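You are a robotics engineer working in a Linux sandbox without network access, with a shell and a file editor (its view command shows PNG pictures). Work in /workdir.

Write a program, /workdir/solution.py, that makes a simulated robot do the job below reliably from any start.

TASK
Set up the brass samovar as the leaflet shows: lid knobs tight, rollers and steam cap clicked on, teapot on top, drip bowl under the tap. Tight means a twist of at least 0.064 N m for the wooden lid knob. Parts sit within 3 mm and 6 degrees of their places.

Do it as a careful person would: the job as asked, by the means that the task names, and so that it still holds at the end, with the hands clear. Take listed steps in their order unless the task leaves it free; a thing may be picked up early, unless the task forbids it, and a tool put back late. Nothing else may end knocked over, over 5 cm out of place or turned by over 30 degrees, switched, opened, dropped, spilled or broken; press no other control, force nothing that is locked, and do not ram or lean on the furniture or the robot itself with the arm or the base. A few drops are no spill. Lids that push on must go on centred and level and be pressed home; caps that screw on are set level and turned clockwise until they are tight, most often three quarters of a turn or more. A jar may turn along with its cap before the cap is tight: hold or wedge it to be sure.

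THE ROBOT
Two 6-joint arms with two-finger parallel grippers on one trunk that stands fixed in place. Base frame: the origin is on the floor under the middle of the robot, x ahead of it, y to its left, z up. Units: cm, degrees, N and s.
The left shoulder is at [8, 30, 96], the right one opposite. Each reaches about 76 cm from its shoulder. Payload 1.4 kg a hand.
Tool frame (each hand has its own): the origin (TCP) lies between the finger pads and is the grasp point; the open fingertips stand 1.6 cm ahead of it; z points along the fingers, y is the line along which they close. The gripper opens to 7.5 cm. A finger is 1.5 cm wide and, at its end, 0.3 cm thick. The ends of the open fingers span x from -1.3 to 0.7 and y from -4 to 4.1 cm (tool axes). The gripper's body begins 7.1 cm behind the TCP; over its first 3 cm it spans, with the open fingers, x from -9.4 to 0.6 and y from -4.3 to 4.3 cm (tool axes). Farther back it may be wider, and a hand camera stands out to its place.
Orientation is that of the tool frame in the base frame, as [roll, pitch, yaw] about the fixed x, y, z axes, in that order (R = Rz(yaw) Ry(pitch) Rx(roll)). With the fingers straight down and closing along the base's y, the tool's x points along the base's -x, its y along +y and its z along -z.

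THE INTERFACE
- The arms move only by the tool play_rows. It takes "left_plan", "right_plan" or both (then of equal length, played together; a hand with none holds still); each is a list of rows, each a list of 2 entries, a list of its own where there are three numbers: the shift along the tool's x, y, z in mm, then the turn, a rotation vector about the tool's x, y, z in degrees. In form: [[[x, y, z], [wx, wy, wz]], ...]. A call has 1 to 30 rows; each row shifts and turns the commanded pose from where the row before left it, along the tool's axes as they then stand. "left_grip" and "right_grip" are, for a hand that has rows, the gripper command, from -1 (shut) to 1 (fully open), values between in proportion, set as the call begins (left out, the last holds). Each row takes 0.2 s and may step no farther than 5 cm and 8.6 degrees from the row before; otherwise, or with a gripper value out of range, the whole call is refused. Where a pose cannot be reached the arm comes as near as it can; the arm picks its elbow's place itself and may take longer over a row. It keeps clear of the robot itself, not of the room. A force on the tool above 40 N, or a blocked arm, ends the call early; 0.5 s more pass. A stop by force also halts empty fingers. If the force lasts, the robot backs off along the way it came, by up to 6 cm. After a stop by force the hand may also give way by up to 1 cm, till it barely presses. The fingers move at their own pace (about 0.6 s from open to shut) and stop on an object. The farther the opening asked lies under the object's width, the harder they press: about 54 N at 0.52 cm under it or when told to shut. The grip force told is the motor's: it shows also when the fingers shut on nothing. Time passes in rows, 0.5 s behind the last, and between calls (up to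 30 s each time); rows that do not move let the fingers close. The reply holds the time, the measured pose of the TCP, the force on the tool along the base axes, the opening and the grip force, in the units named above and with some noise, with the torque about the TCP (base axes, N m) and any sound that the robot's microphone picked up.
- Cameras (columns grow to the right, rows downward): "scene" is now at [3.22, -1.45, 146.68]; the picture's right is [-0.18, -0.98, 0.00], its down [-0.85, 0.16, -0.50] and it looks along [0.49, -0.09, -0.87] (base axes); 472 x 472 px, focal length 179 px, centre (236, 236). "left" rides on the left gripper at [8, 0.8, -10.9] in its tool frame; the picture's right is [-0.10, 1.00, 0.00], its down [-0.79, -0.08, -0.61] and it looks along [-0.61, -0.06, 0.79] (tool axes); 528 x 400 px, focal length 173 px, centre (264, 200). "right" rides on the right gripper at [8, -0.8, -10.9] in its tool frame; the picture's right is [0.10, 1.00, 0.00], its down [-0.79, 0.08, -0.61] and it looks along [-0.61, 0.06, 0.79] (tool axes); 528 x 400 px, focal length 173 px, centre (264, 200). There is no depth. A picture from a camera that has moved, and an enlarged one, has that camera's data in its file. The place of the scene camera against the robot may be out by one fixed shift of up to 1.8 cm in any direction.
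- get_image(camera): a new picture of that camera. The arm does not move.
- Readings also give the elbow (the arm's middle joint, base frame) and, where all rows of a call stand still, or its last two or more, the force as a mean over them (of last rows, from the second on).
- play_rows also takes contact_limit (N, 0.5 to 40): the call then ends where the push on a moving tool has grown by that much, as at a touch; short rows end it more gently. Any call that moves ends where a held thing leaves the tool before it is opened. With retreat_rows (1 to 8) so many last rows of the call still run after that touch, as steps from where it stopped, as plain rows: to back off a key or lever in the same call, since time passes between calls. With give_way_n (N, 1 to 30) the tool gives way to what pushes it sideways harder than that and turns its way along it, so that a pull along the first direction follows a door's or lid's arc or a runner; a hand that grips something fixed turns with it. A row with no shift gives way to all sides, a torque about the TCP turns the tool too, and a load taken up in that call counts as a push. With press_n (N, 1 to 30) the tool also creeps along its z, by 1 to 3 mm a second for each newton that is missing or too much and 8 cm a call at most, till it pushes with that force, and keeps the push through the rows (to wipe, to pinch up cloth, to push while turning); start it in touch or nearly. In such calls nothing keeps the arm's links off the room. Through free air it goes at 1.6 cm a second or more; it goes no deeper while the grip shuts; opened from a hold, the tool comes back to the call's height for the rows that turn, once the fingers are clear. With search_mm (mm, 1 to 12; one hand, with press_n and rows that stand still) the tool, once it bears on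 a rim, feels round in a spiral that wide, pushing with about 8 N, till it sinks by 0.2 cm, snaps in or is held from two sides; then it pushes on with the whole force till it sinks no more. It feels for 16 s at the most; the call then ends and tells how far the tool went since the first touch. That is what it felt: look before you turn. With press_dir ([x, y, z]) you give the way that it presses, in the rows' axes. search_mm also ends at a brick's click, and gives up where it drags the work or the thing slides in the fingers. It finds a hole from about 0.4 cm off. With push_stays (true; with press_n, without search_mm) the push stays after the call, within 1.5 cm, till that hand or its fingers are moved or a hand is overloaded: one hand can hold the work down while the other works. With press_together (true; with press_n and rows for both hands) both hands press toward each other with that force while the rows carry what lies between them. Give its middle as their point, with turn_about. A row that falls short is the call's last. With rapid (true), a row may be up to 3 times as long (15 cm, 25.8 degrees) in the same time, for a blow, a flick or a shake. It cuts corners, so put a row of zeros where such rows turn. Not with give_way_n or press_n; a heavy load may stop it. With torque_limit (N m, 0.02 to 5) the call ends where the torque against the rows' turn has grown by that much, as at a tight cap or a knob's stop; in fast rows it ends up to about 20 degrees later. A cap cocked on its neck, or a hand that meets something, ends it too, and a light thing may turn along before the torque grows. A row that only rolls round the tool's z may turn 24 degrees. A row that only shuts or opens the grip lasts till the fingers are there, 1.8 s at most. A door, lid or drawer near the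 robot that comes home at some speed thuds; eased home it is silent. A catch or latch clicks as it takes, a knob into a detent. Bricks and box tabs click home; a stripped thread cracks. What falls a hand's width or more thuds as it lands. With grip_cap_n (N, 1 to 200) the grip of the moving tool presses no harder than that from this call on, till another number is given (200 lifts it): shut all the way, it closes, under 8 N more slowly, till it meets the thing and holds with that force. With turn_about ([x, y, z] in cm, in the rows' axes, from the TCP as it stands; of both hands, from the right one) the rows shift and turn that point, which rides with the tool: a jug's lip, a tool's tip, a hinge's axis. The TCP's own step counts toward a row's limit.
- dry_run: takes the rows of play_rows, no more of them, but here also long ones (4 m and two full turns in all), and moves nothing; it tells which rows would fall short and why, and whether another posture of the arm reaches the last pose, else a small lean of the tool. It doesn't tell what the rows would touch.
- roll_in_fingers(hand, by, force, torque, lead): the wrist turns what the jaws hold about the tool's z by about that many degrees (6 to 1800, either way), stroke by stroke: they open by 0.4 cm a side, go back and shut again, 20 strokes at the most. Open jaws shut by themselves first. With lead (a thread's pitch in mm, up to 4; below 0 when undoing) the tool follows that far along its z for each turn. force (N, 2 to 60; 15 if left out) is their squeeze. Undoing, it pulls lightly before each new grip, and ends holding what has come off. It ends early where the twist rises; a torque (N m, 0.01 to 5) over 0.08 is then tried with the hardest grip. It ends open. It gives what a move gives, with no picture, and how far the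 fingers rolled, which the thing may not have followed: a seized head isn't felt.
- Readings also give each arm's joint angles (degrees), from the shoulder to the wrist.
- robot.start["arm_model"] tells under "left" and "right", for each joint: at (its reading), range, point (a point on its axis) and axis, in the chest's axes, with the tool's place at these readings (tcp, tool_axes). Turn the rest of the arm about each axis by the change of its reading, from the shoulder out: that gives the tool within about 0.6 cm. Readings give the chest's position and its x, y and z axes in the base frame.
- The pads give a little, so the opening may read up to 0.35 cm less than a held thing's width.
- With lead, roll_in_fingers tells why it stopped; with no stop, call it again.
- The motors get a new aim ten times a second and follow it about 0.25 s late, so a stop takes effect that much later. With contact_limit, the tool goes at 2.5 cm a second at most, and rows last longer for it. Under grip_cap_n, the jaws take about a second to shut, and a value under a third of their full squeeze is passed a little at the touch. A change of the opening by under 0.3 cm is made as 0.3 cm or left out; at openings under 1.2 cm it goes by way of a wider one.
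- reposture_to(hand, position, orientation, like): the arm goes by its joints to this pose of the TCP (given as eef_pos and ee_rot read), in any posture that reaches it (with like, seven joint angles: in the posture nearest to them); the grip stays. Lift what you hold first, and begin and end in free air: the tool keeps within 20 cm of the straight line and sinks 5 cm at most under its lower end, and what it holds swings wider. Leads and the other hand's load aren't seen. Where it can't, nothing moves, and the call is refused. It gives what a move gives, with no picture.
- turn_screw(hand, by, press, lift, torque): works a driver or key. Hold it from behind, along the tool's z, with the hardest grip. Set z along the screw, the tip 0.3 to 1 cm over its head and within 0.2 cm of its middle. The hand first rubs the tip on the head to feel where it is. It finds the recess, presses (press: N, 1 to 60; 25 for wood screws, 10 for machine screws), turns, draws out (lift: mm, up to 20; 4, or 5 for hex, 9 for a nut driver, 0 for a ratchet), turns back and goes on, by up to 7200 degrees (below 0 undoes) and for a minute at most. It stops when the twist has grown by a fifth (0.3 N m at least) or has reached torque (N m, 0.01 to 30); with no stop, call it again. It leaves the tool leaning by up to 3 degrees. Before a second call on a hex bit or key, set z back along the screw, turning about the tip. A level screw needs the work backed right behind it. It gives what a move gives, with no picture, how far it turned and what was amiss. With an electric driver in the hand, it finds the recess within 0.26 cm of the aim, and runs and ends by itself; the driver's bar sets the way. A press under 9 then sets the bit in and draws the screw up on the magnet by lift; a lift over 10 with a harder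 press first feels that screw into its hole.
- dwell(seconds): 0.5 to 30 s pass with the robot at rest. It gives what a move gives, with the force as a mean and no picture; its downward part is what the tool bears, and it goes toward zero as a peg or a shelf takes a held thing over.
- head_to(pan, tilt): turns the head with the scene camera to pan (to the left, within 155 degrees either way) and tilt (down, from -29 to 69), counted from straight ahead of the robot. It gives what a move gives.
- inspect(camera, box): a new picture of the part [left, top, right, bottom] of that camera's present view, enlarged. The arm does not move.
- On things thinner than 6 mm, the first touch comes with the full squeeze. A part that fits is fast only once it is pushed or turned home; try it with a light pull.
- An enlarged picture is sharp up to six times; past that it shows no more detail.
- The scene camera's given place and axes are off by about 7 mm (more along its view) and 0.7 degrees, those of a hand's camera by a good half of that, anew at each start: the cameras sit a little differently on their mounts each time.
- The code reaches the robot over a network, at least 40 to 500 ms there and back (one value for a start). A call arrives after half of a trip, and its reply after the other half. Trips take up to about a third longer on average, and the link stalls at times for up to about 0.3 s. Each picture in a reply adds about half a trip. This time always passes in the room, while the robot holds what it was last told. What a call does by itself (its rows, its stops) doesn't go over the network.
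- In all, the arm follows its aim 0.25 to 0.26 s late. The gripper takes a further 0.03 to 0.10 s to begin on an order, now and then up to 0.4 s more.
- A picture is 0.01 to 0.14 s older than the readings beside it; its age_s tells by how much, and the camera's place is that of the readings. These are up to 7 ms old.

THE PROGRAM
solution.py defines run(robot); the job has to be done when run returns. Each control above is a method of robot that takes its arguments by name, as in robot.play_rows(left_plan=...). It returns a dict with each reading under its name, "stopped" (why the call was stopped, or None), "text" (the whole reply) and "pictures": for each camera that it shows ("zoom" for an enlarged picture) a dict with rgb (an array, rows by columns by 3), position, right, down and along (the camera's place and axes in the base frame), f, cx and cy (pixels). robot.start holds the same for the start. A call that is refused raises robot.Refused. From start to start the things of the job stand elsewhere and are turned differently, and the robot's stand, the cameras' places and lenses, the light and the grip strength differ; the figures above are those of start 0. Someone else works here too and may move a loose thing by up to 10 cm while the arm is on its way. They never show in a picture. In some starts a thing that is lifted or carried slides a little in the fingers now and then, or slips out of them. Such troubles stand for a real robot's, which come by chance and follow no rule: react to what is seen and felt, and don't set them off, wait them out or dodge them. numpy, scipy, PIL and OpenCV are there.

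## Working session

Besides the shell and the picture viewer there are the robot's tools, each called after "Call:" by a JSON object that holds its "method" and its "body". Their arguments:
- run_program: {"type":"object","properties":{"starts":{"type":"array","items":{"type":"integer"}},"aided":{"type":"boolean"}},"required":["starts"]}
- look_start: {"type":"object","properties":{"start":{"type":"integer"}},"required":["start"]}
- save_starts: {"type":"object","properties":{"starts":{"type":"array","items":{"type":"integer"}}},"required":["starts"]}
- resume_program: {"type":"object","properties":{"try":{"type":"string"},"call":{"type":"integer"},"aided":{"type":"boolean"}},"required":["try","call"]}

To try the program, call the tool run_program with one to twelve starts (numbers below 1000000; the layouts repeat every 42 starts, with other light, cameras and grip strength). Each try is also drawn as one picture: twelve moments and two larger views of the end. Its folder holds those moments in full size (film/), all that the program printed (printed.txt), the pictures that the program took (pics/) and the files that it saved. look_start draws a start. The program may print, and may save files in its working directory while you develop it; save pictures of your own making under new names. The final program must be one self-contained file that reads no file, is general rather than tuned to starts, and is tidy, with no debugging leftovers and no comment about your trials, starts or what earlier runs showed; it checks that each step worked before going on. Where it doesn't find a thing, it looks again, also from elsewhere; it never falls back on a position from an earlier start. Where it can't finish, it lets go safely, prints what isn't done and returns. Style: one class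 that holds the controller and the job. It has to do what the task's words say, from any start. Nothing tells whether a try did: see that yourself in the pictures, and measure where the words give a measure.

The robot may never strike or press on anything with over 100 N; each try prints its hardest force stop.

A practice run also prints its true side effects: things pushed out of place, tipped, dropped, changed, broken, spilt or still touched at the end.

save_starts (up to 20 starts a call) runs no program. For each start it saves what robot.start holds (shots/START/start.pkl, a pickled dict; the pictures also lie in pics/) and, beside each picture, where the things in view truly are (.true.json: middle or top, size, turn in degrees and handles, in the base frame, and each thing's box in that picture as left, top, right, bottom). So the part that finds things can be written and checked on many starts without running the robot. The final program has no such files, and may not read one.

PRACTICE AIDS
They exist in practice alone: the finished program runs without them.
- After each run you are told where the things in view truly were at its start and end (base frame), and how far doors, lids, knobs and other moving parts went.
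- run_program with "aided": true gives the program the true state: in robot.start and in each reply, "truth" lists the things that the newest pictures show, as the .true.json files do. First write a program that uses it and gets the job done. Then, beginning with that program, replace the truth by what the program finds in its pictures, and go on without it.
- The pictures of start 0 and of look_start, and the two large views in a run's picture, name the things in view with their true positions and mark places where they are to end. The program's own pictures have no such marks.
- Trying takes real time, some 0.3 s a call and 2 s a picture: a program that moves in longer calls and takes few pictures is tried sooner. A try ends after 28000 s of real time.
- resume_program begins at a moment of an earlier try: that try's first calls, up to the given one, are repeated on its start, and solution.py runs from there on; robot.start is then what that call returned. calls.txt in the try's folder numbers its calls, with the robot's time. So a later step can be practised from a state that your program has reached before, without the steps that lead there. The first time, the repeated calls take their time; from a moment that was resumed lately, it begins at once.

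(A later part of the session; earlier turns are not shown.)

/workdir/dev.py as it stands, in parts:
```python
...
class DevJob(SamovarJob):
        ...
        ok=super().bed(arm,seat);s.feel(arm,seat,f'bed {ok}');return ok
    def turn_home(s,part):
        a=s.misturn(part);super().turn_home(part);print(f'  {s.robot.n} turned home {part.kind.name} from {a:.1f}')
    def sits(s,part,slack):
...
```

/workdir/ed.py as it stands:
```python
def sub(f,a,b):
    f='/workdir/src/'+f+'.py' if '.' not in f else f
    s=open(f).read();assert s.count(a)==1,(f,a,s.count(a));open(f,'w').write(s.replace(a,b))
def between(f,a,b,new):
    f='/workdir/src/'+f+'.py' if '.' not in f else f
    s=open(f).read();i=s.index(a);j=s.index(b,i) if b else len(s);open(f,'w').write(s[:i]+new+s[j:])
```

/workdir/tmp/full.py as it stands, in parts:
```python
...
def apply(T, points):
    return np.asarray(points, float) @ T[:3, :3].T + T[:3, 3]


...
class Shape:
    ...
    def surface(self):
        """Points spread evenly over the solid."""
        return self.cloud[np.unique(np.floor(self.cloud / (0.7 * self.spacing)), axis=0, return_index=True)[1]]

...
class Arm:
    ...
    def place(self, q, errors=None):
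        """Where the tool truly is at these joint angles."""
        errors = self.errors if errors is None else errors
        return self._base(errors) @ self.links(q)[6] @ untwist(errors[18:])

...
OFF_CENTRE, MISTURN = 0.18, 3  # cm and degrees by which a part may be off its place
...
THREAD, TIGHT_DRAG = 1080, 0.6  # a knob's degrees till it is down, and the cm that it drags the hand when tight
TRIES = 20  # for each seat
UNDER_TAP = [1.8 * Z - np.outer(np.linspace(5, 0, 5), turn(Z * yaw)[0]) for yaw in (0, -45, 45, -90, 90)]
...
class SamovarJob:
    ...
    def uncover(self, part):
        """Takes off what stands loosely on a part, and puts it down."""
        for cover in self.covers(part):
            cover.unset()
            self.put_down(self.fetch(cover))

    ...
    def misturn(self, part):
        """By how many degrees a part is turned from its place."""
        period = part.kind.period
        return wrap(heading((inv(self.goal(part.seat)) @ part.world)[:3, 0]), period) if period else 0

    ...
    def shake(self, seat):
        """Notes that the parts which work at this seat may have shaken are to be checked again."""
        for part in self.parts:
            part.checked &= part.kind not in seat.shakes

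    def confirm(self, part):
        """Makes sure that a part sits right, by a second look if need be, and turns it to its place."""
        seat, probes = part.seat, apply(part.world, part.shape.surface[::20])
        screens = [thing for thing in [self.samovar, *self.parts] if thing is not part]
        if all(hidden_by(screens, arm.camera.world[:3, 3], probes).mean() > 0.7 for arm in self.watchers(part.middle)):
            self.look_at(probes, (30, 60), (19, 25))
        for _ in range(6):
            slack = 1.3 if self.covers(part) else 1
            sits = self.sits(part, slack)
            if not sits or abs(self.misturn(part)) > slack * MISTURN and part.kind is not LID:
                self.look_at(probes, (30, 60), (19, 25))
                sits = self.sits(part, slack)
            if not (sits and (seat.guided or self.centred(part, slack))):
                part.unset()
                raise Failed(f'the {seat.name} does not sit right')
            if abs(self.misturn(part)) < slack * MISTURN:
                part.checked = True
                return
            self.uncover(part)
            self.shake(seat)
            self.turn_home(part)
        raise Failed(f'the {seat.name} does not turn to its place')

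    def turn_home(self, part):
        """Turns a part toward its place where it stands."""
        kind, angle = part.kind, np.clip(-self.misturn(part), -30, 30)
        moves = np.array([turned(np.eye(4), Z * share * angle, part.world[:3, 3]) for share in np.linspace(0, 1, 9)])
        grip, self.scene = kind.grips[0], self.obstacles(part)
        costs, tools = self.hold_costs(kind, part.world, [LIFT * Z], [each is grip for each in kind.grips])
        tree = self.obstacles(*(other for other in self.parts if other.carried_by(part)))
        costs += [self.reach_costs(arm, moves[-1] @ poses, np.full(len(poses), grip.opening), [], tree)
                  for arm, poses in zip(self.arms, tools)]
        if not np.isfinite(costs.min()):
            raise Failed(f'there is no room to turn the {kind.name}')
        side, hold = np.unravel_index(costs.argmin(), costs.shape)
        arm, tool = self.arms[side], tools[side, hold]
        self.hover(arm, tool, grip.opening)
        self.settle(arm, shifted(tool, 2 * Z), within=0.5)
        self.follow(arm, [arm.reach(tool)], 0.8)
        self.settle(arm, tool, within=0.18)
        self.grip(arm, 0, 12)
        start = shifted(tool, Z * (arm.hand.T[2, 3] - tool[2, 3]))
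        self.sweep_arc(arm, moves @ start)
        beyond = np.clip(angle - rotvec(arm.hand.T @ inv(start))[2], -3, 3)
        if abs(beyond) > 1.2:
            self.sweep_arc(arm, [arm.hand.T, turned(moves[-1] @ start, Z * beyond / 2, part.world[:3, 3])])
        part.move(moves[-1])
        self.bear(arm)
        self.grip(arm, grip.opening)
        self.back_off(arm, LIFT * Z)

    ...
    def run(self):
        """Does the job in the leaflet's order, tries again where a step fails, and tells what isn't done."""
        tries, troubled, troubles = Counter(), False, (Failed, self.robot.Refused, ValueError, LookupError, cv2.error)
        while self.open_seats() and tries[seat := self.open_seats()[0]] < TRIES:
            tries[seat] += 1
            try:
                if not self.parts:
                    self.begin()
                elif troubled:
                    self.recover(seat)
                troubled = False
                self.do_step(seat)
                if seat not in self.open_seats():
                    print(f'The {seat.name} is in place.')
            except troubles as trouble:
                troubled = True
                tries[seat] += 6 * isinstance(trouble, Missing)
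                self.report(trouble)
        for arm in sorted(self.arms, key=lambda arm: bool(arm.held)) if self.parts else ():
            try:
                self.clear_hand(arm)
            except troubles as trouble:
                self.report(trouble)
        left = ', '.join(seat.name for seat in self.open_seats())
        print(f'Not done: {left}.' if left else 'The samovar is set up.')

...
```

View /workdir/tmp/a.png

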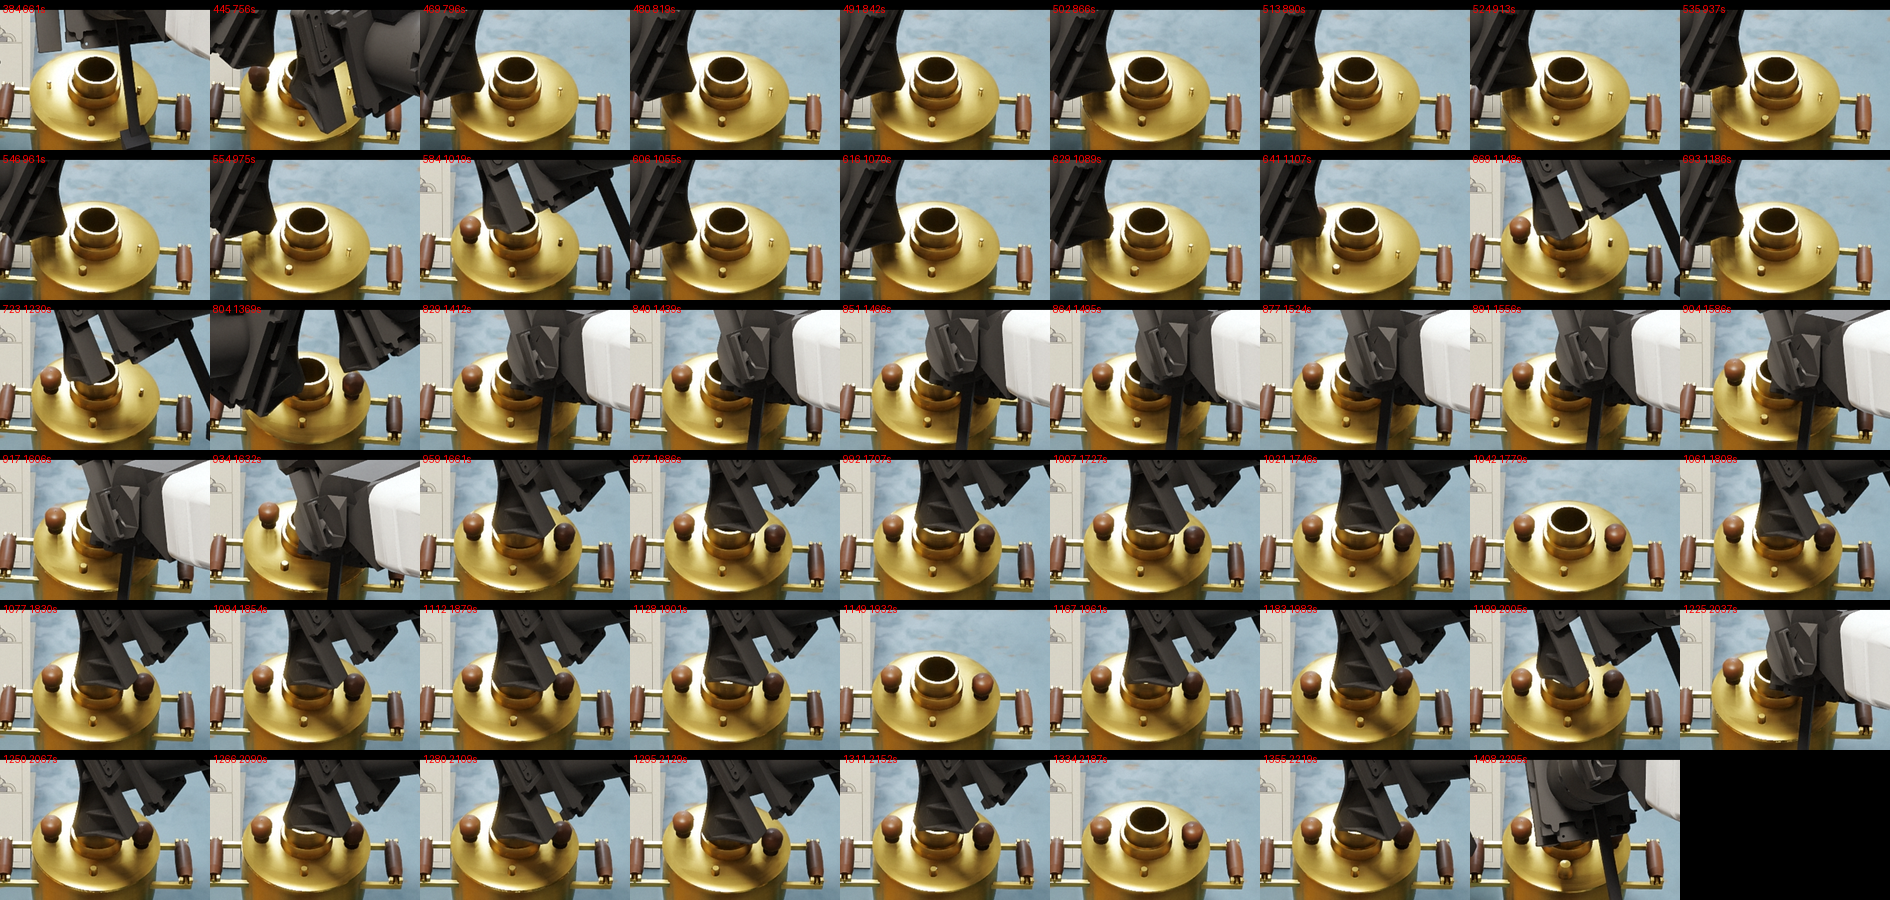

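```bash
cd /workdir; python3 - <<'EOF'
from ed import *
sub('k_job','''        """Makes sure that a part sits right, by a second look if need be, and turns it to its place."""
        seat, probes = part.seat, apply(part.world, part.shape.surface[::20])
''','''        """Makes sure that a part sits right, by a second look if need be, and turns it to its place.

        Each turn makes up for most of what the one before has lost in the play of joints and pads.
        """
        seat, probes, angle, expected = part.seat, apply(part.world, part.shape.surface[::20]), 0, 0
''')
sub('k_job','''            if abs(self.misturn(part)) < slack * MISTURN:
                part.checked = True
                return
            self.uncover(part)
            self.shake(seat)
            self.turn_home(part)
''','''            misturn = self.misturn(part)
            if abs(misturn) < slack * MISTURN:
                part.checked = True
                return
            lost = np.clip((expected - misturn) * np.sign(angle), 0, 12)
            angle = np.clip(-misturn - 0.7 * lost * np.sign(misturn), -30, 30)
            expected = misturn + angle
            self.uncover(part)
            self.shake(seat)
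            self.turn_home(part, angle)
''')
sub('k_job','''    def turn_home(self, part):
        """Turns a part toward its place where it stands."""
        kind, angle = part.kind, np.clip(-self.misturn(part), -30, 30)
''','''    def turn_home(self, part, angle):
        """Turns a part where it stands."""
        kind = part.kind
''')
sub('f_head','TRIES = 20','TRIES = 30')
sub('k_job','tries[seat] += 6 * isinstance(trouble, Missing)','tries[seat] += 8 * isinstance(trouble, Missing)')
sub('dev.py',"""    def turn_home(s,part):
        a=s.misturn(part);super().turn_home(part);print(f'  {s.robot.n} turned home {part.kind.name} from {a:.1f}')""","""    def turn_home(s,part,angle):
        a=s.misturn(part);super().turn_home(part,angle);print(f'  {s.robot.n} turned home {part.kind.name} from {a:.1f} by {angle:.1f}')""")
sub('dry.py',"def turn_home(s,part): ","def turn_home(s,part,angle): ")
sub('dry.py',"super().turn_home(part)","super().turn_home(part,angle)")
EOF
python3 -c "import dv"; (OMP_NUM_THREADS=1 ONLY='[0,1,2,3,4,5,6]' python3 dry.py 7 12 2>&1 | tail); OMP_NUM_THREADS=1 python3 tlid.py 051_start35 049_start63 | cut -c1-150; awk 'length>124' tmp/full.py; cp tmp/full.py solution.py; cp solution.py tmp/solution_run053.py; diff tmp/solution_run050.py solution.py
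```

```text
7 [ 42. -13.] |0 L0.1t5>e62 |1 R1.4t15>e79 |2 L6.9t32>e128 th th |3 R0.2t15>e88 |4 L0.2t30>e63 stl80 th |5 L1.6t45>e58 str80 th |6 R0.0t7>e89 :: The left roller is in place.
The right roller is in place.
T 49s
12 [56. -7.] |0 L0.3t30>e58 |1 L3.2t5v R0.2t25>e64 |2 L0.9t38>e66 |3 L1.8t50>e60 |4 L1.0t45>e60 stl80 th |5 R2.9t52>e89 str80 th |6 R0.3t30>e65 :: The left roller is in place.
The right roller is in place.
T 40s
051_start35 320 on0 p3 all 0 0 0 0 0 0 | head -0 -0 -0 -0 -0 -0 0.2s
051_start35 521 on1 p2 all 0 0 0 0 0 0 | head 0 0 0 0 0 0 0.3s
051_start35 628 on1 p2 all 0 0 0 0 0 0 | head 0 1 1 2 2 2 0.3s
049_start63 289 on0 p3 all 0 0 0 0 0 0 | head -0 -0 -0 -0 -0 -0 0.2s
049_start63 535 on1 p2 all 0 0 0 0 0 0 | head 0 1 1 1 1 0 0.3s
049_start63 964 on2 p2 all 0 0 0 0 0 0 | head 0 0 0 0 0 0 0.4s
049_start63 1050 on2 p2 all 0 -0 0 -0 -0 0 | head 0 0 0 0 0 0 0.3s
049_start63 1147 on3 p3 all 0 0 0 0 0 0 | head -6 3 -26 27 -53 59 0.4s
049_start63 1264 on4 p3 all -0 -0 -0 -0 -0 0 | head 0 0 0 0 0 0 0.5s
049_start63 1506 on6 p2 all 0 0 0 0 0 0 | head -0 -0 -0 -0 -0 -0 0.5s
049_start63 1597 on6 p2 all 0 0 0 0 0 0 | head -18 -16 -18 -17 -0 -0 0.5s
049_start63 1687 on6 p2 all 0 0 0 0 0 0 | head -0 -0 -0 -0 -0 -0 0.5s
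277,279c277,278
< def lid_shape():
<     shape = Shape(0.25).lathe([(5.4, 0), (5.64, 0), (5.64, 0.5), (6.6, 0.5), (6.6, 0.8), (4.5, 1.1), (2.7, 1.3),
<                                (2.7, 2.21), (2.59, 2.44), (2.27, 2.44), (2.27, 0.6), (5.4, 0.6)])
---
> def add_pins(shape):
>     """Adds the lid's two threaded studs and its steam vent."""
285a285,289
> def lid_shape():
>     return add_pins(Shape(0.25).lathe([(5.4, 0), (5.64, 0), (5.64, 0.5), (6.6, 0.5), (6.6, 0.8), (4.5, 1.1), (2.7, 1.3),
>                                        (2.7, 2.21), (2.59, 2.44), (2.27, 2.44), (2.27, 0.6), (5.4, 0.6)]))
> 
> 
410a415
> LID_PINS = add_pins(Shape(0.13))
950c955
< TRIES = 20  # for each seat
---
> TRIES = 30  # for each seat
2160,2161c2165,2169
<         """Makes sure that a part sits right, by a second look if need be, and turns it to its place."""
<         seat, probes = part.seat, apply(part.world, part.shape.surface[::20])
---
>         """Makes sure that a part sits right, by a second look if need be, and turns it to its place.
> 
>         Each turn makes up for most of what the one before has lost in the play of joints and pads.
>         """
>         seat, probes, angle, expected = part.seat, apply(part.world, part.shape.surface[::20]), 0, 0
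2174c2182,2183
<             if abs(self.misturn(part)) < slack * MISTURN:
---
>             misturn = self.misturn(part)
>             if abs(misturn) < slack * MISTURN:
2176a2186,2188
>             lost = np.clip((expected - misturn) * np.sign(angle), 0, 12)
>             angle = np.clip(-misturn - 0.7 * lost * np.sign(misturn), -30, 30)
>             expected = misturn + angle
2179c2191
<             self.turn_home(part)
---
>             self.turn_home(part, angle)
2182,2184c2194,2196
<     def turn_home(self, part):
<         """Turns a part toward its place where it stands."""
<         kind, angle = part.kind, np.clip(-self.misturn(part), -30, 30)
---
>     def turn_home(self, part, angle):
>         """Turns a part where it stands."""
>         kind = part.kind
2213c2225
<         """Measures by how many degrees the lid has turned from its place."""
---
>         """Measures by how many degrees the lid has turned from its place; its pins and what they bear show that."""
2215,2218c2227,2236
<         pictures = self.views(lid.middle + Z, 8)
<         for extent in (45, 12):
<             snap(pictures, lid, grid_moves(lid.world, (0, 0, 0, 0, 0, extent), np.ones(6)), 0.15)
<             self.observe(pictures, {lid: [0.03, 0.03, 0.02, 0.2, 0.2, 2]}, (0.15, 0.07))
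---
>         pictures, free = self.views(lid.middle + Z, 8), {lid: [0.03, 0.03, 0.02, 0.2, 0.2, 2]}
>         self.observe(pictures, free, (0.15, 0.07))
>         marks = [Frame(np.eye(4), LID_PINS, lid)] + [part for part in self.parts if part.parent is lid and part.seat.fixing]
>         views, start, found = [picture.cut(lid.middle, 10, marks) for picture in pictures], lid.T, []
>         for yaw in range(-96, 97, 12):
>             lid.T = start @ upright((0, 0, 0), yaw)
>             score = snap(views, lid, grid_moves(lid.world, (0, 0, 0, 0, 0, 6), np.ones(6)), 0.12)
>             found.append((score - 0.08 * bool(yaw), lid.T))
>         lid.T = max(found, key=first)[1]
>         self.observe(pictures, free, (0.15, 0.07))
2363c2381
<                 tries[seat] += 6 * isinstance(trouble, Missing)
---
>                 tries[seat] += 8 * isinstance(trouble, Missing)
```

Call:
{"method": "run_program", "body": {"starts": [36,37,38,39,40,41]}}

```text
start 36: the program ran to its end; ended at 2447 s after 1397 calls; force stops 1, the hardest at 40 N; side effects: none; picture: runs/053_start36/film.png
truly, at the start (base frame, cm): brass charcoal samovar middle [57.9, -8.2, 84.3], turned -98.0 degrees; brass ring lid middle [55.0, 13.3, 76.2], turned 20.0 degrees; brass tap key middle [51.5, 35.6, 77.0], turned -114.0 degrees; flue cap middle [59.3, -28.9, 76.2], turned 180.0 degrees; brass crown middle [48.5, -33.9, 78.0], turned 180.0 degrees; little blue teapot middle [45.0, -51.4, 78.1], turned 148.0 degrees; little teapot lid middle [40.9, -8.9, 75.4], turned -175.0 degrees; brass drip bowl middle [63.0, -40.8, 76.5], turned 101.0 degrees; wooden lid knob middle [39.5, 15.1, 75.2], turned -83.0 degrees; wooden handle roller middle [48.7, 24.7,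 75.8], turned 90.0 degrees; wooden lid knob middle [41.2, 25.8, 75.2], turned 79.0 degrees; wooden handle roller middle [58.5, 24.7, 75.8], turned 90.0 degrees; small steam cap middle [57.7, -24.5, 75.7], turned -98.0 degrees; striped cutting board middle [53.5, 19.5, 75.3], turned 0.0 degrees; dark green enamel board middle [53.5, -35.5, 74.5], turned 180.0 degrees
truly, at the end (base frame, cm): brass charcoal samovar middle [56.6, -7.8, 84.3], turned -90.0 degrees; brass ring lid middle [60.0, -8.0, 91.8], turned -88.0 degrees; brass tap key middle [50.3, -7.8, 84.6], turned -90.0 degrees; brass crown middle [60.1, -8.0, 94.7], turned 160.0 degrees; little blue teapot middle [60.1, -8.0, 100.5], turned -90.0 degrees; little teapot lid middle [60.2, -8.0, 104.5], turned 150.0 degrees; brass drip bowl middle [47.2, -7.8, 75.5], turned 148.0 degrees; wooden lid knob middle [59.9, -3.4, 92.9], turned -74.0 degrees; wooden handle roller middle [60.0, -17.2, 89.0], turned 89.0 degrees; wooden lid knob middle [60.2, -12.6, 92.9], turned 63.0 degrees; wooden handle roller middle [60.1, 1.6, 89.0], turned 90.0 degrees; small steam cap middle [55.4, -8.1, 92.5], turned -88.0 degrees
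truly, parts that move: noodle machine crank turns from 0 (shut) to 360 (open) degrees: 0 at the start, 0 to 0 on the way, 0 at the end
The left roller is in place.
The right roller is in place.
The tap key is in place.
The ring lid is in place.
Trouble: the fingers lost the left knob.
The ring lid is in place.
The left knob is in place.
The ring lid is in place.
Trouble: stopped in row 7 (right hand): the held thing left the tool; the commanded pose is now the measured one.
Trouble: stopped in row 1 (right hand): the force on the tool passed its limit at 40 N (the readings are from after the stop); the commanded pose is now the measured one.
The ring lid is in place.
The ring lid is in place.
The right knob is in place.
The ring lid is in place.
The steam cap is in place.
The tap key is in place.
The ring lid is in place.
The flue cap is in place.
The crown is in place.
The ring lid is in place.
The teapot is in place.
The teapot lid is in place.
The teapot is in place.
The drip bowl is in place.
The tap key is in place.
The ring lid is in place.
The teapot is in place.
The teapot lid is in place.
The samovar is set up.

start 37: the program ran to its end; ended at 2097 s after 1253 calls; force stops 0; side effects: none; picture: runs/053_start37/film.png
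truly, at the start (base frame, cm): brass charcoal samovar middle [43.0, -13.0, 84.3], turned -90.0 degrees; brass ring lid middle [40.0, 8.3, 76.2], turned 20.0 degrees; brass tap key middle [42.8, 35.6, 77.0], turned 68.0 degrees; flue cap middle [44.4, -27.4, 76.2], turned -95.0 degrees; brass crown middle [34.1, -40.4, 78.0], turned 60.0 degrees; little blue teapot middle [35.3, -57.0, 78.0], turned 23.0 degrees; little teapot lid middle [28.0, -28.4, 76.4], turned -45.0 degrees; brass drip bowl middle [43.8, -40.8, 76.5], turned -179.0 degrees; wooden lid knob middle [50.2, 27.0, 75.2], turned -34.0 degrees; wooden handle roller middle [33.7, 19.7, 75.8], turned 90.0 degrees; wooden lid knob middle [36.0, 29.8, 75.2], turned -149.0 degrees; wooden handle roller middle [43.5, 19.7, 75.8], turned 90.0 degrees; small steam cap middle [35.6, -31.3, 75.7], turned -64.0 degrees; dark green enamel board middle [38.0, -39.7, 74.5], turned -179.0 degrees; striped cutting board middle [38.5, 14.5, 75.3], turned 0.0 degrees; samovar leaflet middle [66.6, 20.6, 87.3], turned -85.0 degrees
truly, at the end (base frame, cm): brass charcoal samovar middle [43.5, -13.1, 84.3], turned -91.0 degrees; brass ring lid middle [46.8, -13.2, 91.8], turned -91.0 degrees; brass tap key middle [37.1, -13.0, 84.6], turned 88.0 degrees; brass crown middle [46.8, -13.2, 94.7], turned 72.0 degrees; little blue teapot middle [46.8, -13.4, 100.5], turned -91.0 degrees; little teapot lid middle [46.9, -13.3, 104.5], turned -26.0 degrees; brass drip bowl middle [34.0, -13.0, 75.5], turned 85.0 degrees; wooden lid knob middle [46.7, -17.8, 92.9], turned 67.0 degrees; wooden handle roller middle [47.0, -3.8, 89.0], turned 89.0 degrees; wooden lid knob middle [46.9, -8.6, 92.9], turned -148.0 degrees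; wooden handle roller middle [46.7, -22.5, 89.0], turned 89.0 degrees; small steam cap middle [42.2, -13.1, 92.5], turned -154.0 degrees; dark green enamel board middle [38.0, -39.7, 74.5], turned -179.0 degrees
truly, parts that move: noodle machine crank turns from 0 (shut) to 360 (open) degrees: 0 at the start, 0 to 0 on the way, 0 at the end
The left roller is in place.
The right roller is in place.
The tap key is in place.
The ring lid is in place.
The left knob is in place.
The ring lid is in place.
The ring lid is in place.
The right knob is in place.
The ring lid is in place.
The steam cap is in place.
The tap key is in place.
The ring lid is in place.
The flue cap is in place.
The crown is in place.
The ring lid is in place.
The teapot is in place.
The teapot lid is in place.
The teapot is in place.
The drip bowl is in place.
The tap key is in place.
The ring lid is in place.
Trouble: the teapot does not sit right.
The teapot is in place.
The teapot lid is in place.
The teapot is in place.
The samovar is set up.

start 38: the program ran to its end; ended at 2110 s after 1181 calls; force stops 0; side effects: none; picture: runs/053_start38/film.png
truly, at the start (base frame, cm): brass charcoal samovar middle [38.3, 2.2, 84.3], turned -96.0 degrees; brass ring lid middle [40.0, 23.3, 76.2], turned 20.0 degrees; brass tap key middle [28.9, 44.8, 77.0], turned 85.0 degrees; flue cap middle [46.4, -15.7, 76.2], turned -5.0 degrees; brass crown middle [36.3, -28.7, 78.0], turned 89.0 degrees; little blue teapot middle [38.0, -43.0, 77.5], turned -98.0 degrees; little teapot lid middle [27.3, -21.0, 76.0], turned 125.0 degrees; brass drip bowl middle [44.7, -28.7, 76.5], turned 167.0 degrees; wooden lid knob middle [39.0, 45.9, 75.2], turned -137.0 degrees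; wooden handle roller middle [33.7, 34.7, 75.8], turned 90.0 degrees; wooden lid knob middle [52.3, 45.5, 75.2], turned -128.0 degrees; wooden handle roller middle [43.5, 34.7, 75.8], turned 90.0 degrees; small steam cap middle [39.2, -15.4, 75.7], turned -145.0 degrees; dark green enamel board middle [38.5, -25.5, 74.5], turned 180.0 degrees; striped cutting board middle [38.5, 29.5, 75.3], turned 0.0 degrees
truly, at the end (base frame, cm): brass charcoal samovar middle [38.6, 2.0, 84.3], turned -97.0 degrees; brass ring lid middle [42.0, 1.6, 91.8], turned -95.0 degrees; brass tap key middle [32.2, 2.6, 84.6], turned 84.0 degrees; brass crown middle [42.0, 1.6, 94.7], turned 74.0 degrees; little blue teapot middle [42.0, 1.7, 100.5], turned -97.0 degrees; little teapot lid middle [42.1, 1.7, 104.5], turned -100.0 degrees; brass drip bowl middle [29.0, 2.9, 75.5], turned 42.0 degrees; wooden lid knob middle [42.4, 6.1, 92.9], turned 158.0 degrees; wooden handle roller middle [40.9, -7.7, 89.0], turned 83.0 degrees; wooden lid knob middle [41.6, -3.0, 92.9], turned -173.0 degrees; wooden handle roller middle [43.0, 10.9, 89.0], turned 83.0 degrees; striped cutting board middle [38.5, 29.5, 75.3], turned 0.0 degrees
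truly, parts that move: noodle machine crank turns from 0 (shut) to 360 (open) degrees: 0 at the start, 0 to 0 on the way, 0 at the end
The left roller is in place.
The right roller is in place.
The tap key is in place.
The ring lid is in place.
The left knob is in place.
The ring lid is in place.
The right knob is in place.
The ring lid is in place.
The steam cap is in place.
The tap key is in place.
The ring lid is in place.
The flue cap is in place.
The crown is in place.
The ring lid is in place.
Trouble: the teapot does not sit right.
The teapot is in place.
The teapot lid is in place.
The teapot is in place.
Trouble: it found no way there; nothing moved.
Trouble: it found no way there; nothing moved.
Trouble: it found no way there; nothing moved.
Trouble: it found no way there; nothing moved.
Trouble: it found no way there; nothing moved.
Trouble: it found no way there; nothing moved.
Trouble: it found no way there; nothing moved.
Trouble: it found no way there; nothing moved.
Trouble: it found no way there; nothing moved.
Trouble: it found no way there; nothing moved.
Trouble: it found no way there; nothing moved.
Trouble: it found no way there; nothing moved.
Trouble: it found no way there; nothing moved.
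Trouble: it found no way there; nothing moved.
Trouble: it found no way there; nothing moved.
Trouble: it found no way there; nothing moved.
Trouble: it found no way there; nothing moved.
Trouble: it found no way there; nothing moved.
Trouble: it found no way there; nothing moved.
Trouble: it found no way there; nothing moved.
Trouble: it found no way there; nothing moved.
Trouble: it found no way there; nothing moved.
Trouble: it found no way there; nothing moved.
Trouble: it found no way there; nothing moved.
Trouble: it found no way there; nothing moved.
Trouble: it found no way there; nothing moved.
Trouble: it found no way there; nothing moved.
Trouble: it found no way there; nothing moved.
Trouble: it found no way there; nothing moved.
Trouble: it found no way there; nothing moved.
Not done: tap key, ring lid, teapot, teapot lid, drip bowl.

start 39: the program ran to its end; ended at 3152 s after 1592 calls; force stops 0; side effects: none; picture: runs/053_start39/film.png
truly, at the start (base frame, cm): brass charcoal samovar middle [48.9, 2.2, 84.3], turned -94.0 degrees; brass ring lid middle [44.7, 22.7, 76.2], turned 18.0 degrees; brass tap key middle [49.4, 40.3, 78.0], turned 82.0 degrees; flue cap middle [51.0, -15.6, 76.2], turned -43.0 degrees; brass crown middle [38.5, -23.9, 78.0], turned 180.0 degrees; little blue teapot middle [44.9, -42.1, 78.0], turned -144.0 degrees; little teapot lid middle [33.8, -15.3, 76.4], turned -150.0 degrees; brass drip bowl middle [50.0, -23.6, 76.5], turned -165.0 degrees; wooden lid knob middle [49.0, 49.6, 75.2], turned 70.0 degrees; wooden handle roller middle [38.9, 34.4, 75.8], turned 88.0 degrees; wooden lid knob middle [37.1, 48.3, 75.2], turned 177.0 degrees; wooden handle roller middle [48.7, 34.0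, 75.8], turned 88.0 degrees; small steam cap middle [45.3, -13.7, 75.7], turned 180.0 degrees; dark green enamel board middle [43.5, -25.5, 74.5], turned 180.0 degrees; striped cutting board middle [43.5, 29.0, 75.3], turned -2.0 degrees
truly, at the end (base frame, cm): brass charcoal samovar middle [49.0, 2.0, 84.3], turned -94.0 degrees; brass ring lid middle [52.4, 1.8, 91.8], turned -94.0 degrees; brass tap key middle [42.6, 2.5, 84.6], turned 86.0 degrees; brass crown middle [52.4, 1.9, 94.7], turned -174.0 degrees; little blue teapot middle [52.5, 1.8, 100.5], turned -94.0 degrees; little teapot lid middle [52.6, 1.9, 104.5], turned 26.0 degrees; brass drip bowl middle [39.6, 2.6, 75.5], turned 30.0 degrees; wooden lid knob middle [52.0, -2.7, 92.9], turned 38.0 degrees; wooden handle roller middle [53.0, 11.2, 89.0], turned 86.0 degrees; wooden lid knob middle [52.7, 6.4, 92.9], turned 128.0 degrees; wooden handle roller middle [51.8, -7.6, 89.0], turned -94.0 degrees; small steam cap middle [47.8, 2.2, 92.5], turned -143.0 degrees
truly, parts that move: noodle machine crank turns from 0 (shut) to 360 (open) degrees: 0 at the start, 0 to 0 on the way, 0 at the end
The left roller is in place.
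The right roller is in place.
The tap key is in place.
The ring lid is in place.
The left knob is in place.
The ring lid is in place.
Trouble: out of the left arm's reach.
The right knob is in place.
The ring lid is in place.
The steam cap is in place.
The tap key is in place.
The ring lid is in place.
The flue cap is in place.
The crown is in place.
The ring lid is in place.
The teapot is in place.
The teapot lid is in place.
Trouble: the teapot does not sit right.
The teapot is in place.
The teapot lid is in place.
The teapot is in place.
Trouble: the drip bowl does not go in.
Trouble: the drip bowl does not sit right.
The tap key is in place.
The ring lid is in place.
The teapot is in place.
The teapot lid is in place.
The drip bowl is in place.
The tap key is in place.
The ring lid is in place.
The teapot is in place.
The teapot lid is in place.
The samovar is set up.

start 40: the program ran to its end; ended at 1984 s after 1137 calls; force stops 0; side effects: none; picture: runs/053_start40/film.png
truly, at the start (base frame, cm): brass charcoal samovar middle [41.2, -13.6, 84.3], turned -95.0 degrees; brass ring lid middle [39.1, 7.9, 76.2], turned 18.0 degrees; brass tap key middle [44.6, 33.8, 74.7], turned -11.0 degrees; flue cap middle [43.3, -34.4, 76.2], turned -178.0 degrees; brass crown middle [33.5, -41.3, 78.0], turned -13.0 degrees; little blue teapot middle [41.7, -57.5, 78.0], turned 47.0 degrees; little teapot lid middle [26.0, -20.6, 75.4], turned 89.0 degrees; brass drip bowl middle [43.5, -42.2, 76.5], turned -178.0 degrees; wooden lid knob middle [37.3, 33.8, 75.2], turned -115.0 degrees; wooden handle roller middle [33.2, 19.5, 75.8], turned 88.0 degrees; wooden lid knob middle [53.1, 25.5, 75.2], turned -156.0 degrees; wooden handle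 roller middle [43.0, 19.2, 75.8], turned 88.0 degrees; small steam cap middle [35.3, -33.6, 75.7], turned 125.0 degrees; dark green enamel board middle [37.7, -41.2, 74.5], turned -178.0 degrees; striped cutting board middle [37.8, 14.1, 75.3], turned -2.0 degrees
truly, at the end (base frame, cm): brass charcoal samovar middle [41.1, -13.4, 84.3], turned -94.0 degrees; brass ring lid middle [44.4, -13.7, 91.8], turned -93.0 degrees; brass tap key middle [34.8, -13.0, 84.6], turned -93.0 degrees; flue cap middle [44.5, -13.6, 95.2], turned -105.0 degrees; brass crown middle [44.3, -13.7, 94.7], turned -14.0 degrees; little blue teapot middle [44.4, -13.7, 100.5], turned -93.0 degrees; little teapot lid middle [44.5, -13.5, 104.5], turned -68.0 degrees; brass drip bowl middle [31.6, -12.7, 75.5], turned 58.0 degrees; wooden lid knob middle [44.6, -9.1, 92.9], turned -160.0 degrees; wooden handle roller middle [43.8, -23.0, 89.0], turned -94.0 degrees; wooden lid knob middle [44.2, -18.3, 92.9], turned -146.0 degrees; wooden handle roller middle [45.2, -4.3, 89.0], turned 85.0 degrees; small steam cap middle [39.8, -13.5, 92.5], turned 83.0 degrees; dark green enamel board middle [37.7, -41.2, 74.5], turned -178.0 degrees
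truly, parts that move: noodle machine crank turns from 0 (shut) to 360 (open) degrees: 0 at the start, 0 to 0 on the way, 0 at the end
The left roller is in place.
The right roller is in place.
The tap key is in place.
The ring lid is in place.
The left knob is in place.
The ring lid is in place.
The right knob is in place.
The ring lid is in place.
The steam cap is in place.
The tap key is in place.
The ring lid is in place.
The flue cap is in place.
Trouble: the crown is not where it seemed.
The crown is in place.
The ring lid is in place.
The teapot is in place.
The teapot lid is in place.
The teapot is in place.
The drip bowl is in place.
The tap key is in place.
The ring lid is in place.
The teapot is in place.
The teapot lid is in place.
The samovar is set up.

start 41: the program ran to its end; ended at 1919 s after 1125 calls; force stops 0; side effects: none; picture: runs/053_start41/film.png
truly, at the start (base frame, cm): brass charcoal samovar middle [45.5, -3.6, 84.3], turned -92.0 degrees; brass ring lid middle [45.0, 18.3, 76.2], turned 20.0 degrees; brass tap key middle [55.7, 30.3, 77.0], turned -15.0 degrees; flue cap middle [50.7, -21.1, 76.2], turned -99.0 degrees; brass crown middle [38.5, -28.9, 78.0], turned 180.0 degrees; little blue teapot middle [35.6, -42.7, 78.5], turned 116.0 degrees; little teapot lid middle [58.5, -34.2, 75.4], turned -125.0 degrees; brass drip bowl middle [48.6, -30.9, 76.5], turned 178.0 degrees; wooden lid knob middle [56.0, 40.3, 75.0], turned -18.0 degrees; wooden handle roller middle [38.7, 29.7, 75.8], turned 90.0 degrees; wooden lid knob middle [29.3, 8.9, 75.2], turned 80.0 degrees; wooden handle roller middle [48.5, 29.7, 75.8], turned 90.0 degrees; small steam cap middle [44.9, -23.8, 75.7], turned 155.0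 degrees; dark green enamel board middle [43.5, -30.5, 74.5], turned 180.0 degrees; striped cutting board middle [43.5, 24.5, 75.3], turned 0.0 degrees
truly, at the end (base frame, cm): brass charcoal samovar middle [45.4, -3.6, 84.3], turned -93.0 degrees; brass ring lid middle [48.9, -3.8, 91.8], turned -94.0 degrees; brass tap key middle [39.0, -3.3, 84.6], turned -93.0 degrees; brass crown middle [48.8, -3.8, 94.7], turned -98.0 degrees; little blue teapot middle [48.7, -3.8, 100.5], turned -93.0 degrees; little teapot lid middle [48.8, -3.7, 104.5], turned -131.0 degrees; brass drip bowl middle [35.9, -3.3, 75.5], turned 50.0 degrees; wooden lid knob middle [48.6, -8.4, 92.9], turned 38.0 degrees; wooden handle roller middle [48.4, -13.1, 89.0], turned 87.0 degrees; wooden lid knob middle [49.2, 0.8, 92.9], turned 52.0 degrees; wooden handle roller middle [49.2, 5.7, 89.0], turned 87.0 degrees; small steam cap middle [44.3, -3.5, 92.5], turned -153.0 degrees
truly, parts that move: noodle machine crank turns from 0 (shut) to 360 (open) degrees: 0 at the start, 0 to 0 on the way, 0 at the end
The left roller is in place.
The right roller is in place.
The tap key is in place.
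The ring lid is in place.
The left knob is in place.
The ring lid is in place.
The right knob is in place.
The ring lid is in place.
The steam cap is in place.
The tap key is in place.
The ring lid is in place.
The flue cap is in place.
The crown is in place.
The ring lid is in place.
The teapot is in place.
The teapot lid is in place.
The teapot is in place.
The drip bowl is in place.
The tap key is in place.
The ring lid is in place.
The teapot is in place.
The teapot lid is in place.
The samovar is set up.
```

View /workdir/runs/053_start38/film.png

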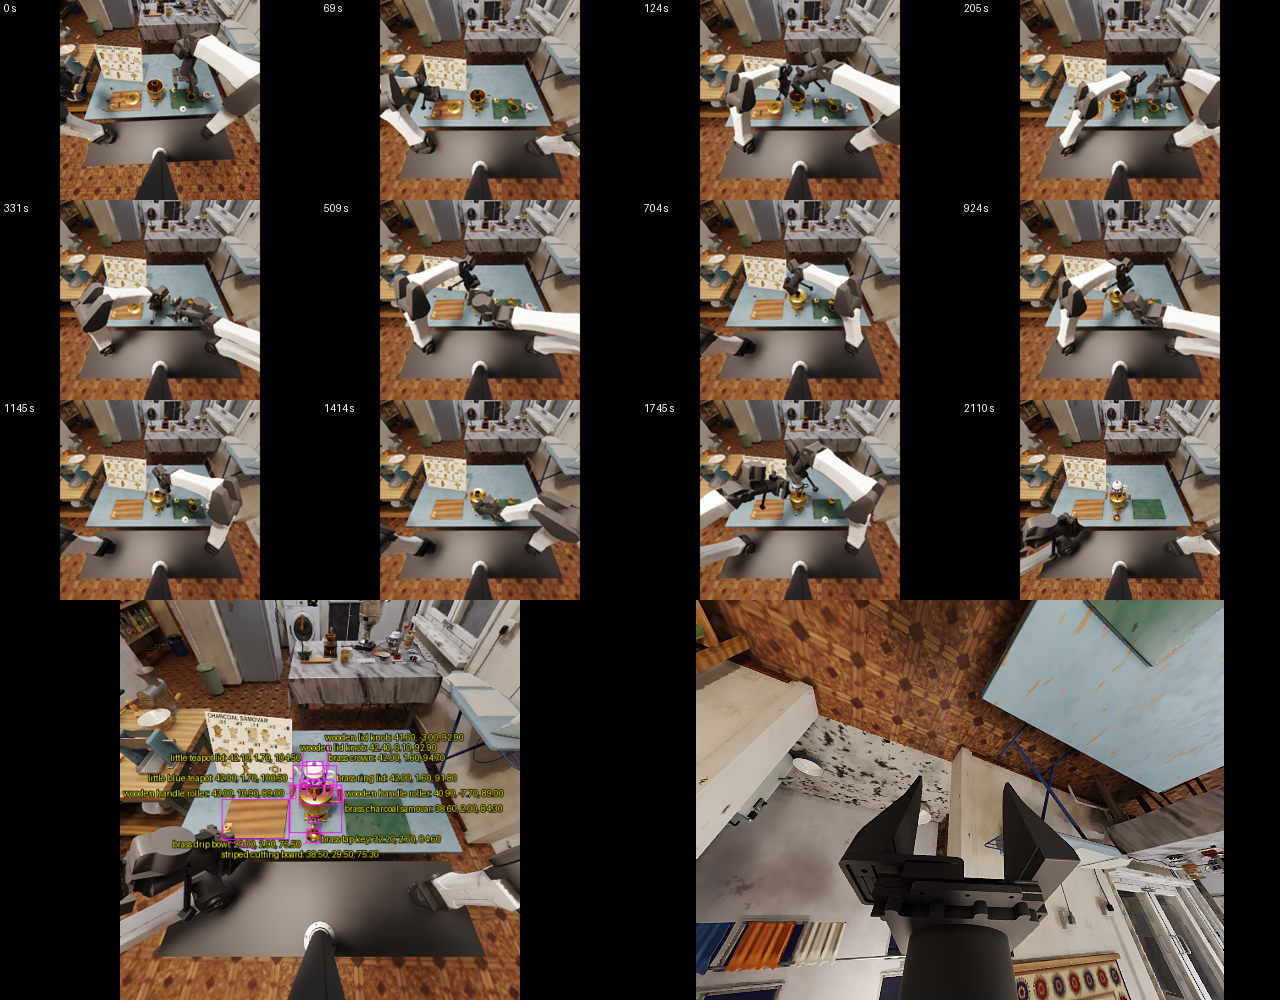

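```bash
cd /workdir; cmp solution.py tmp/full.py && echo same; tail -85 runs/053_start38/calls.txt | awk '{printf "%s:%s:%s %s| ",$1,$2,substr($4,1,5),$5}' | fold -w 200; echo; cat src/e_arm.py
```

```text
same
1067:1943.0:get_i | 1068:1943.3:inspe | 1069:1943.6:inspe | 1070:1946.3:play_ | 1071:1946.5:inspe | 1072:1946.8:inspe | 1073:1949.1:play_ | 1074:1950.8:play_ | 1075:1952.6:play_ | 1076:1954.3:play_ | 
1077:1956.0:play_ | 1078:1957.6:play_ | 1079:1959.3:play_ | 1080:1959.6:inspe | 1081:1959.9:inspe | 1082:1962.2:play_ | 1083:1962.4:inspe | 1084:1962.7:inspe | 1085:1965.5:play_ | 1086:1965.7:inspe | 
1087:1965.9:inspe | 1088:1968.2:play_ | 1089:1969.5:play_ | 1090:1972.4:play_ | 1091:1972.6:inspe | 1092:1973.1:inspe | 1093:1973.4:inspe | 1094:1973.7:inspe | 1095:1974.7:inspe | 1096:1975.2:inspe | 
1097:1975.5:inspe | 1098:1975.8:inspe | 1099:1982.9:play_ | 1100:1983.8:repos | 1101:1990.6:play_ | 1102:1992.1:play_ | 1103:1993.0:repos | 1104:1993.2:inspe | 1105:1993.6:inspe | 1106:1999.8:play_ | 
1107:2000.0:get_i | 1108:2000.4:inspe | 1109:2000.8:inspe | 1110:2011.7:play_ | 1111:2011.8:get_i | 1112:2012.2:inspe | 1113:2014.8:play_ | 1114:2015.0:inspe | 1115:2017.6:play_ | 1116:2019.6:play_ | 
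1117:2021.9:play_ | 1118:2022.1:inspe | 1119:2033.3:play_ | 1120:2040.2:play_ | 1121:2042.9:play_ | 1122:2043.0:get_i | 1123:2043.5:inspe | 1124:2053.4:play_ | 1125:2056.2:play_ | 1126:2056.4:get_i | 
1127:2056.9:inspe | 1128:2057.2:inspe | 1129:2061.5:play_ | 1130:2063.4:play_ | 1131:2063.6:inspe | 1132:2063.8:inspe | 1133:2066.2:play_ | 1134:2067.8:play_ | 1135:2069.5:play_ | 1136:2069.7:inspe | 
1137:2070.0:inspe | 1138:2072.3:play_ | 1139:2072.5:inspe | 1140:2072.8:inspe | 1141:2074.9:play_ | 1142:2076.2:play_ | 1143:2080.8:play_ | 1144:2080.9:inspe | 1145:2081.4:inspe | 1146:2081.7:inspe | 
1147:2092.3:play_ | 1148:2098.3:play_ | 1149:2099.2:repos | 1150:2104.1:play_ | 1151:2110.2:repos | 


# ---------------------------------------------------------------- an arm

def joint(offset, axis, degrees):
    """Poses at an offset, turned about x, y or z (0, 1, 2) by each of the angles."""
    T = np.tile(pose(offset), np.shape(degrees) + (1, 1))
    i, j = (axis + 1) % 3, (axis + 2) % 3
    T[..., i, i] = T[..., j, j] = np.cos(np.radians(degrees))
    T[..., j, i] = np.sin(np.radians(degrees))
    T[..., i, j] = -T[..., j, i]
    return T


class Arm:
    """One arm's kinematics, and what has been learnt of how its true joints differ from their readings.

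    Joint angles are true ones unless they are called readings. The errors are a Kalman filter's state:
    joint offsets, joint flex under load, a twist of the base, and one of the tool that fades with travel.
    """
    LOW, HIGH = np.array([-148, -88, 16, -88, 2, -118]), np.array([173, 118, 175, 88, 178, 118])
    PARKED = np.array([-66, -8, 92, 78, 90, 0.])
    FLANGE = pose((16.63, 0, -4.4), turn(Y * 90))
    WEIGHTS = ((1, (0, 0, 13), 12), (2, (12, 0, 5), 9), (3, (4, 0, 2), 4.5), (4, (3, 0, 0), 4), (5, (8, 0, 0), 6))
    FRICTION = np.array([0.25, 0.17, 0.08, 0.52, 0.44, 0.38])
    SLIP = np.array([0.16, 0.35, 0.45, 0.35, 0.3, 0.7])
    STIFFNESS = np.radians([80, 80, 80, 10, 10, 10])
    FLEX, FLEX_DOUBT = np.array([0, 0, 0, 0, 0, 0.]), np.array([0.01, 0.3, 0.3, 1, 1, 1])
    LOCAL_DOUBT = np.array([0.1, 0.1, 0.1, 0.2, 0.2, 0.2])

    # Spheres (x, y, z, radius) that cover the links, the gripper's body and a finger.
    LINK_SPHERES = {1: [(0, 0, 13, 6), (0, 0, 20, 6)], 2: [(6.1 * k, 0, 1.5 * k, 5.5) for k in range(5)],
                    3: [(7.4, 0, 6.3, 5.2), (7.4, 0, 0, 4.5)]}
    PALM_SPHERES = np.array([(x, y, -7.6, 2.3) for x in (-8.2, -5.7, -3.2, -0.7) for y in (-3, 0, 3)]
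                            + [(-4.4, 0, z, 3.8) for z in (-11, -14, -17, -20)]
                            + [(-8.5, 0, -10, 2.4), (2, 0, -13.5, 1.8), (5.3, 0, -13, 1.8), (8.7, 0, -11.8, 1.9)])
    FINGER_SPHERES = finger_spheres()

    def __init__(self, name):
        self.name, self.side = name, 1 if name == 'left' else -1
        self.shoulder = np.array([6, 30 * self.side, 96])
        self.errors = np.r_[np.zeros(6), self.FLEX, np.zeros(12)]
        self.doubt = np.diag(np.r_[[2.0] * 6, self.FLEX_DOUBT, 1.2, 1.2, 0.4, 0.3, 0.3, 1, self.LOCAL_DOUBT] ** 2)
        self.readings = self.command = self.held = self.grasp = self.twin = None
        self.push, self.bias, self.chances = np.zeros(3), np.zeros(6), 0
        self.hand = Frame(np.eye(4), PALM)
        self.camera = Frame(np.eye(4), parent=self.hand)
        self.fingers = [Frame(np.eye(4), shape, self.hand) for shape in FINGERS]
        self.limbs = Frame(np.eye(4), FOREARM), Frame(np.eye(4), WRIST)

    def links(self, q):
        """The frames of the six links and of the tool."""
        q, s = np.moveaxis(np.asarray(q, float), -1, 0), self.side
        steps = (joint(self.shoulder, 2, -s * q[0]), joint((2, 0, 0), 1, q[1]), joint((0, 0, 26.4), 1, q[2] - 90),
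                 joint((24.5, 0, 6), 1, q[3]), joint((7.4, 0, 0), 2, s * (q[4] - 90)), joint((0, 0, 0), 0, -s * q[5]),
                 self.FLANGE)
        return list(itertools.accumulate(steps, np.matmul))

    def angles(self, T):
        """The joint angles that put the tool at the poses; NaN where none do."""
        wrist = T @ inv(self.FLANGE)
        x, y, z = np.moveaxis(wrist[..., :3, 3] - self.shoulder, -1, 0)
        pan = np.arctan2(y, x)
        R = joint((0, 0, 0), 2, -np.degrees(pan)) @ wrist
        pitch, roll = np.arctan2(-R[..., 2, 0], R[..., 0, 0]), np.arctan2(-R[..., 1, 2], R[..., 1, 1])
        u, v = np.hypot(x, y) - 2 - 7.4 * np.cos(pitch), z + 7.4 * np.sin(pitch)
        with np.errstate(invalid='ignore'):
            lean = np.pi / 2 - np.arctan2(v, u) - np.arccos((60.71 + u * u + v * v) / (52.8 * np.hypot(u, v)))
        fore = np.arctan2(6, 24.5) - np.arctan2(v - 26.4 * np.cos(lean), u - 26.4 * np.sin(lean))
        yaw = np.arcsin(np.clip(R[..., 1, 0], -1, 1))
        return np.degrees(np.stack([-self.side * pan, lean, fore - lean + np.pi / 2, pitch - fore,
                                    np.pi / 2 + self.side * yaw, -self.side * roll], -1))

    def jacobian(self, q):
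        """The tool's shift and turn (base axes) for a degree of each joint."""
        links, s = self.links(q), self.side
        axes = [sign * link[:3, k] for link, k, sign in zip(links, (2, 1, 1, 1, 2, 0), (-s, 1, 1, 1, s, -s))]
        return np.array([np.r_[np.radians(np.cross(a, links[6][:3, 3] - link[:3, 3])), a]
                         for a, link in zip(axes, links)]).T

    def torques(self, q, force):
        """The joint torques, in N m, that go with a force at the tool."""
        return np.degrees(force @ self.jacobian(q)[:3]) / 100

    def weight(self, q):
        """The torques that the arm's own weight puts on the joints."""
        links, J = self.links(q), self.jacobian(q)
        total = np.zeros(6)
        for k, middle, newtons in self.WEIGHTS:
            rise = np.degrees(J[2]) + np.cross(J[3:].T, apply(links[k], middle) - links[6][:3, 3])[:, 2]
            total[:k + 1] -= newtons * rise[:k + 1] / 100
        return total

    def strength(self, q, way):
        """The hardest push in a direction; any harder, and a joint gives so far that the arm counts as blocked."""
        return 12 / abs(self.torques(q, way) / self.STIFFNESS).max()

    def friction(self, q):
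        """The degrees by which each joint trails its command."""
        return self.FRICTION + 0.09 * abs(self.weight(q))

    def true_angles(self, readings, errors=None):
        errors = self.errors if errors is None else errors
        return readings + errors[:6] + errors[6:12] * self.weight(readings)

    def as_readings(self, q):
        guess = 2 * q - self.true_angles(q)
        return guess + q - self.true_angles(guess)

    def _base(self, errors):
        return pose(self.shoulder) @ untwist(errors[12:18]) @ pose(-self.shoulder)

    def place(self, q, errors=None):
        """Where the tool truly is at these joint angles."""
        errors = self.errors if errors is None else errors
        return self._base(errors) @ self.links(q)[6] @ untwist(errors[18:])

    def reach(self, T):
        """The joint angles that truly put the tool at the poses."""
        return self.angles(inv(self._base(self.errors)) @ T @ inv(untwist(self.errors[18:])))

    def room(self, q):
        """How many degrees the joints have left to their nearest limit."""
        readings = q - self.errors[:6]
        return np.nan_to_num(np.minimum(readings - self.LOW, self.HIGH - readings).min(-1), nan=-99)

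    def spheres(self, q, width):
        """Centres and radii of the spheres that cover the arm; the fingers' come first."""
        finger = self.FINGER_SPHERES + np.c_[0, 1, 0, 0] * np.reshape(width, (-1, 1, 1)) / 2
        palm = self.PALM_SPHERES.copy()
        palm[-1, 1] = 0.8 * self.side
        links, base, tool = self.links(q), self._base(self.errors), self.place(q)
        groups = [(tool, finger), (tool, finger * [1, -1, 1, 1]), (tool, palm[None])]
        groups += [(base @ links[k], np.array([spheres])) for k, spheres in self.LINK_SPHERES.items()]
        return (np.hstack([local[..., :3] @ T[:, :3, :3].swapaxes(1, 2) + T[:, None, :3, 3] for T, local in groups]),
                np.concatenate([local[0, :, 3] for _, local in groups]))

    def opened_to(self, width):
        self.width = width
        for side, finger in zip((-1, 1), self.fingers):
            finger.T = pose(Y * side * width / 2)

    def moved_to(self, readings):
        if self.readings is not None:
            fade = np.r_[np.ones(18), [np.exp(-max(norm(readings - self.readings) - 0.3, 0) / 40)] * 6]
            self.errors *= fade
            fresh = (1 - fade ** 2) * np.r_[[0] * 18, self.LOCAL_DOUBT] ** 2
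            self.doubt = self.doubt * np.outer(fade, fade) + np.diag(fresh)
        self.readings, self.q = readings, self.true_angles(readings)
        self.hand.T = self.expected = self.place(self.q)
        for limb, link in zip(self.limbs, self.links(self.q)[2:]):
            limb.T = self._base(self.errors) @ link

    def _sensitivity(self):
        nudged = self.errors + 1e-3 * np.eye(24)
        return np.array([twist(inv(self.expected) @ self.place(self.true_angles(self.readings, e), e))
                         for e in nudged]).T / 1e-3

    def hand_doubt(self):
        H = self._sensitivity()
        return H @ self.doubt @ H.T

    def learn(self, covariance):
        """Takes in a fit that has moved the hand's frame and left it with this covariance."""
        H, seen = self._sensitivity(), self.hand.T
        before = H @ self.doubt @ H.T
        gain = self.doubt @ H.T @ inv(before)
        for _ in range(2):
            self.errors = self.errors + gain @ twist(inv(self.expected) @ seen)
            self.moved_to(self.readings)
        self.doubt = self.doubt - gain @ (before - covariance) @ gain.T
```

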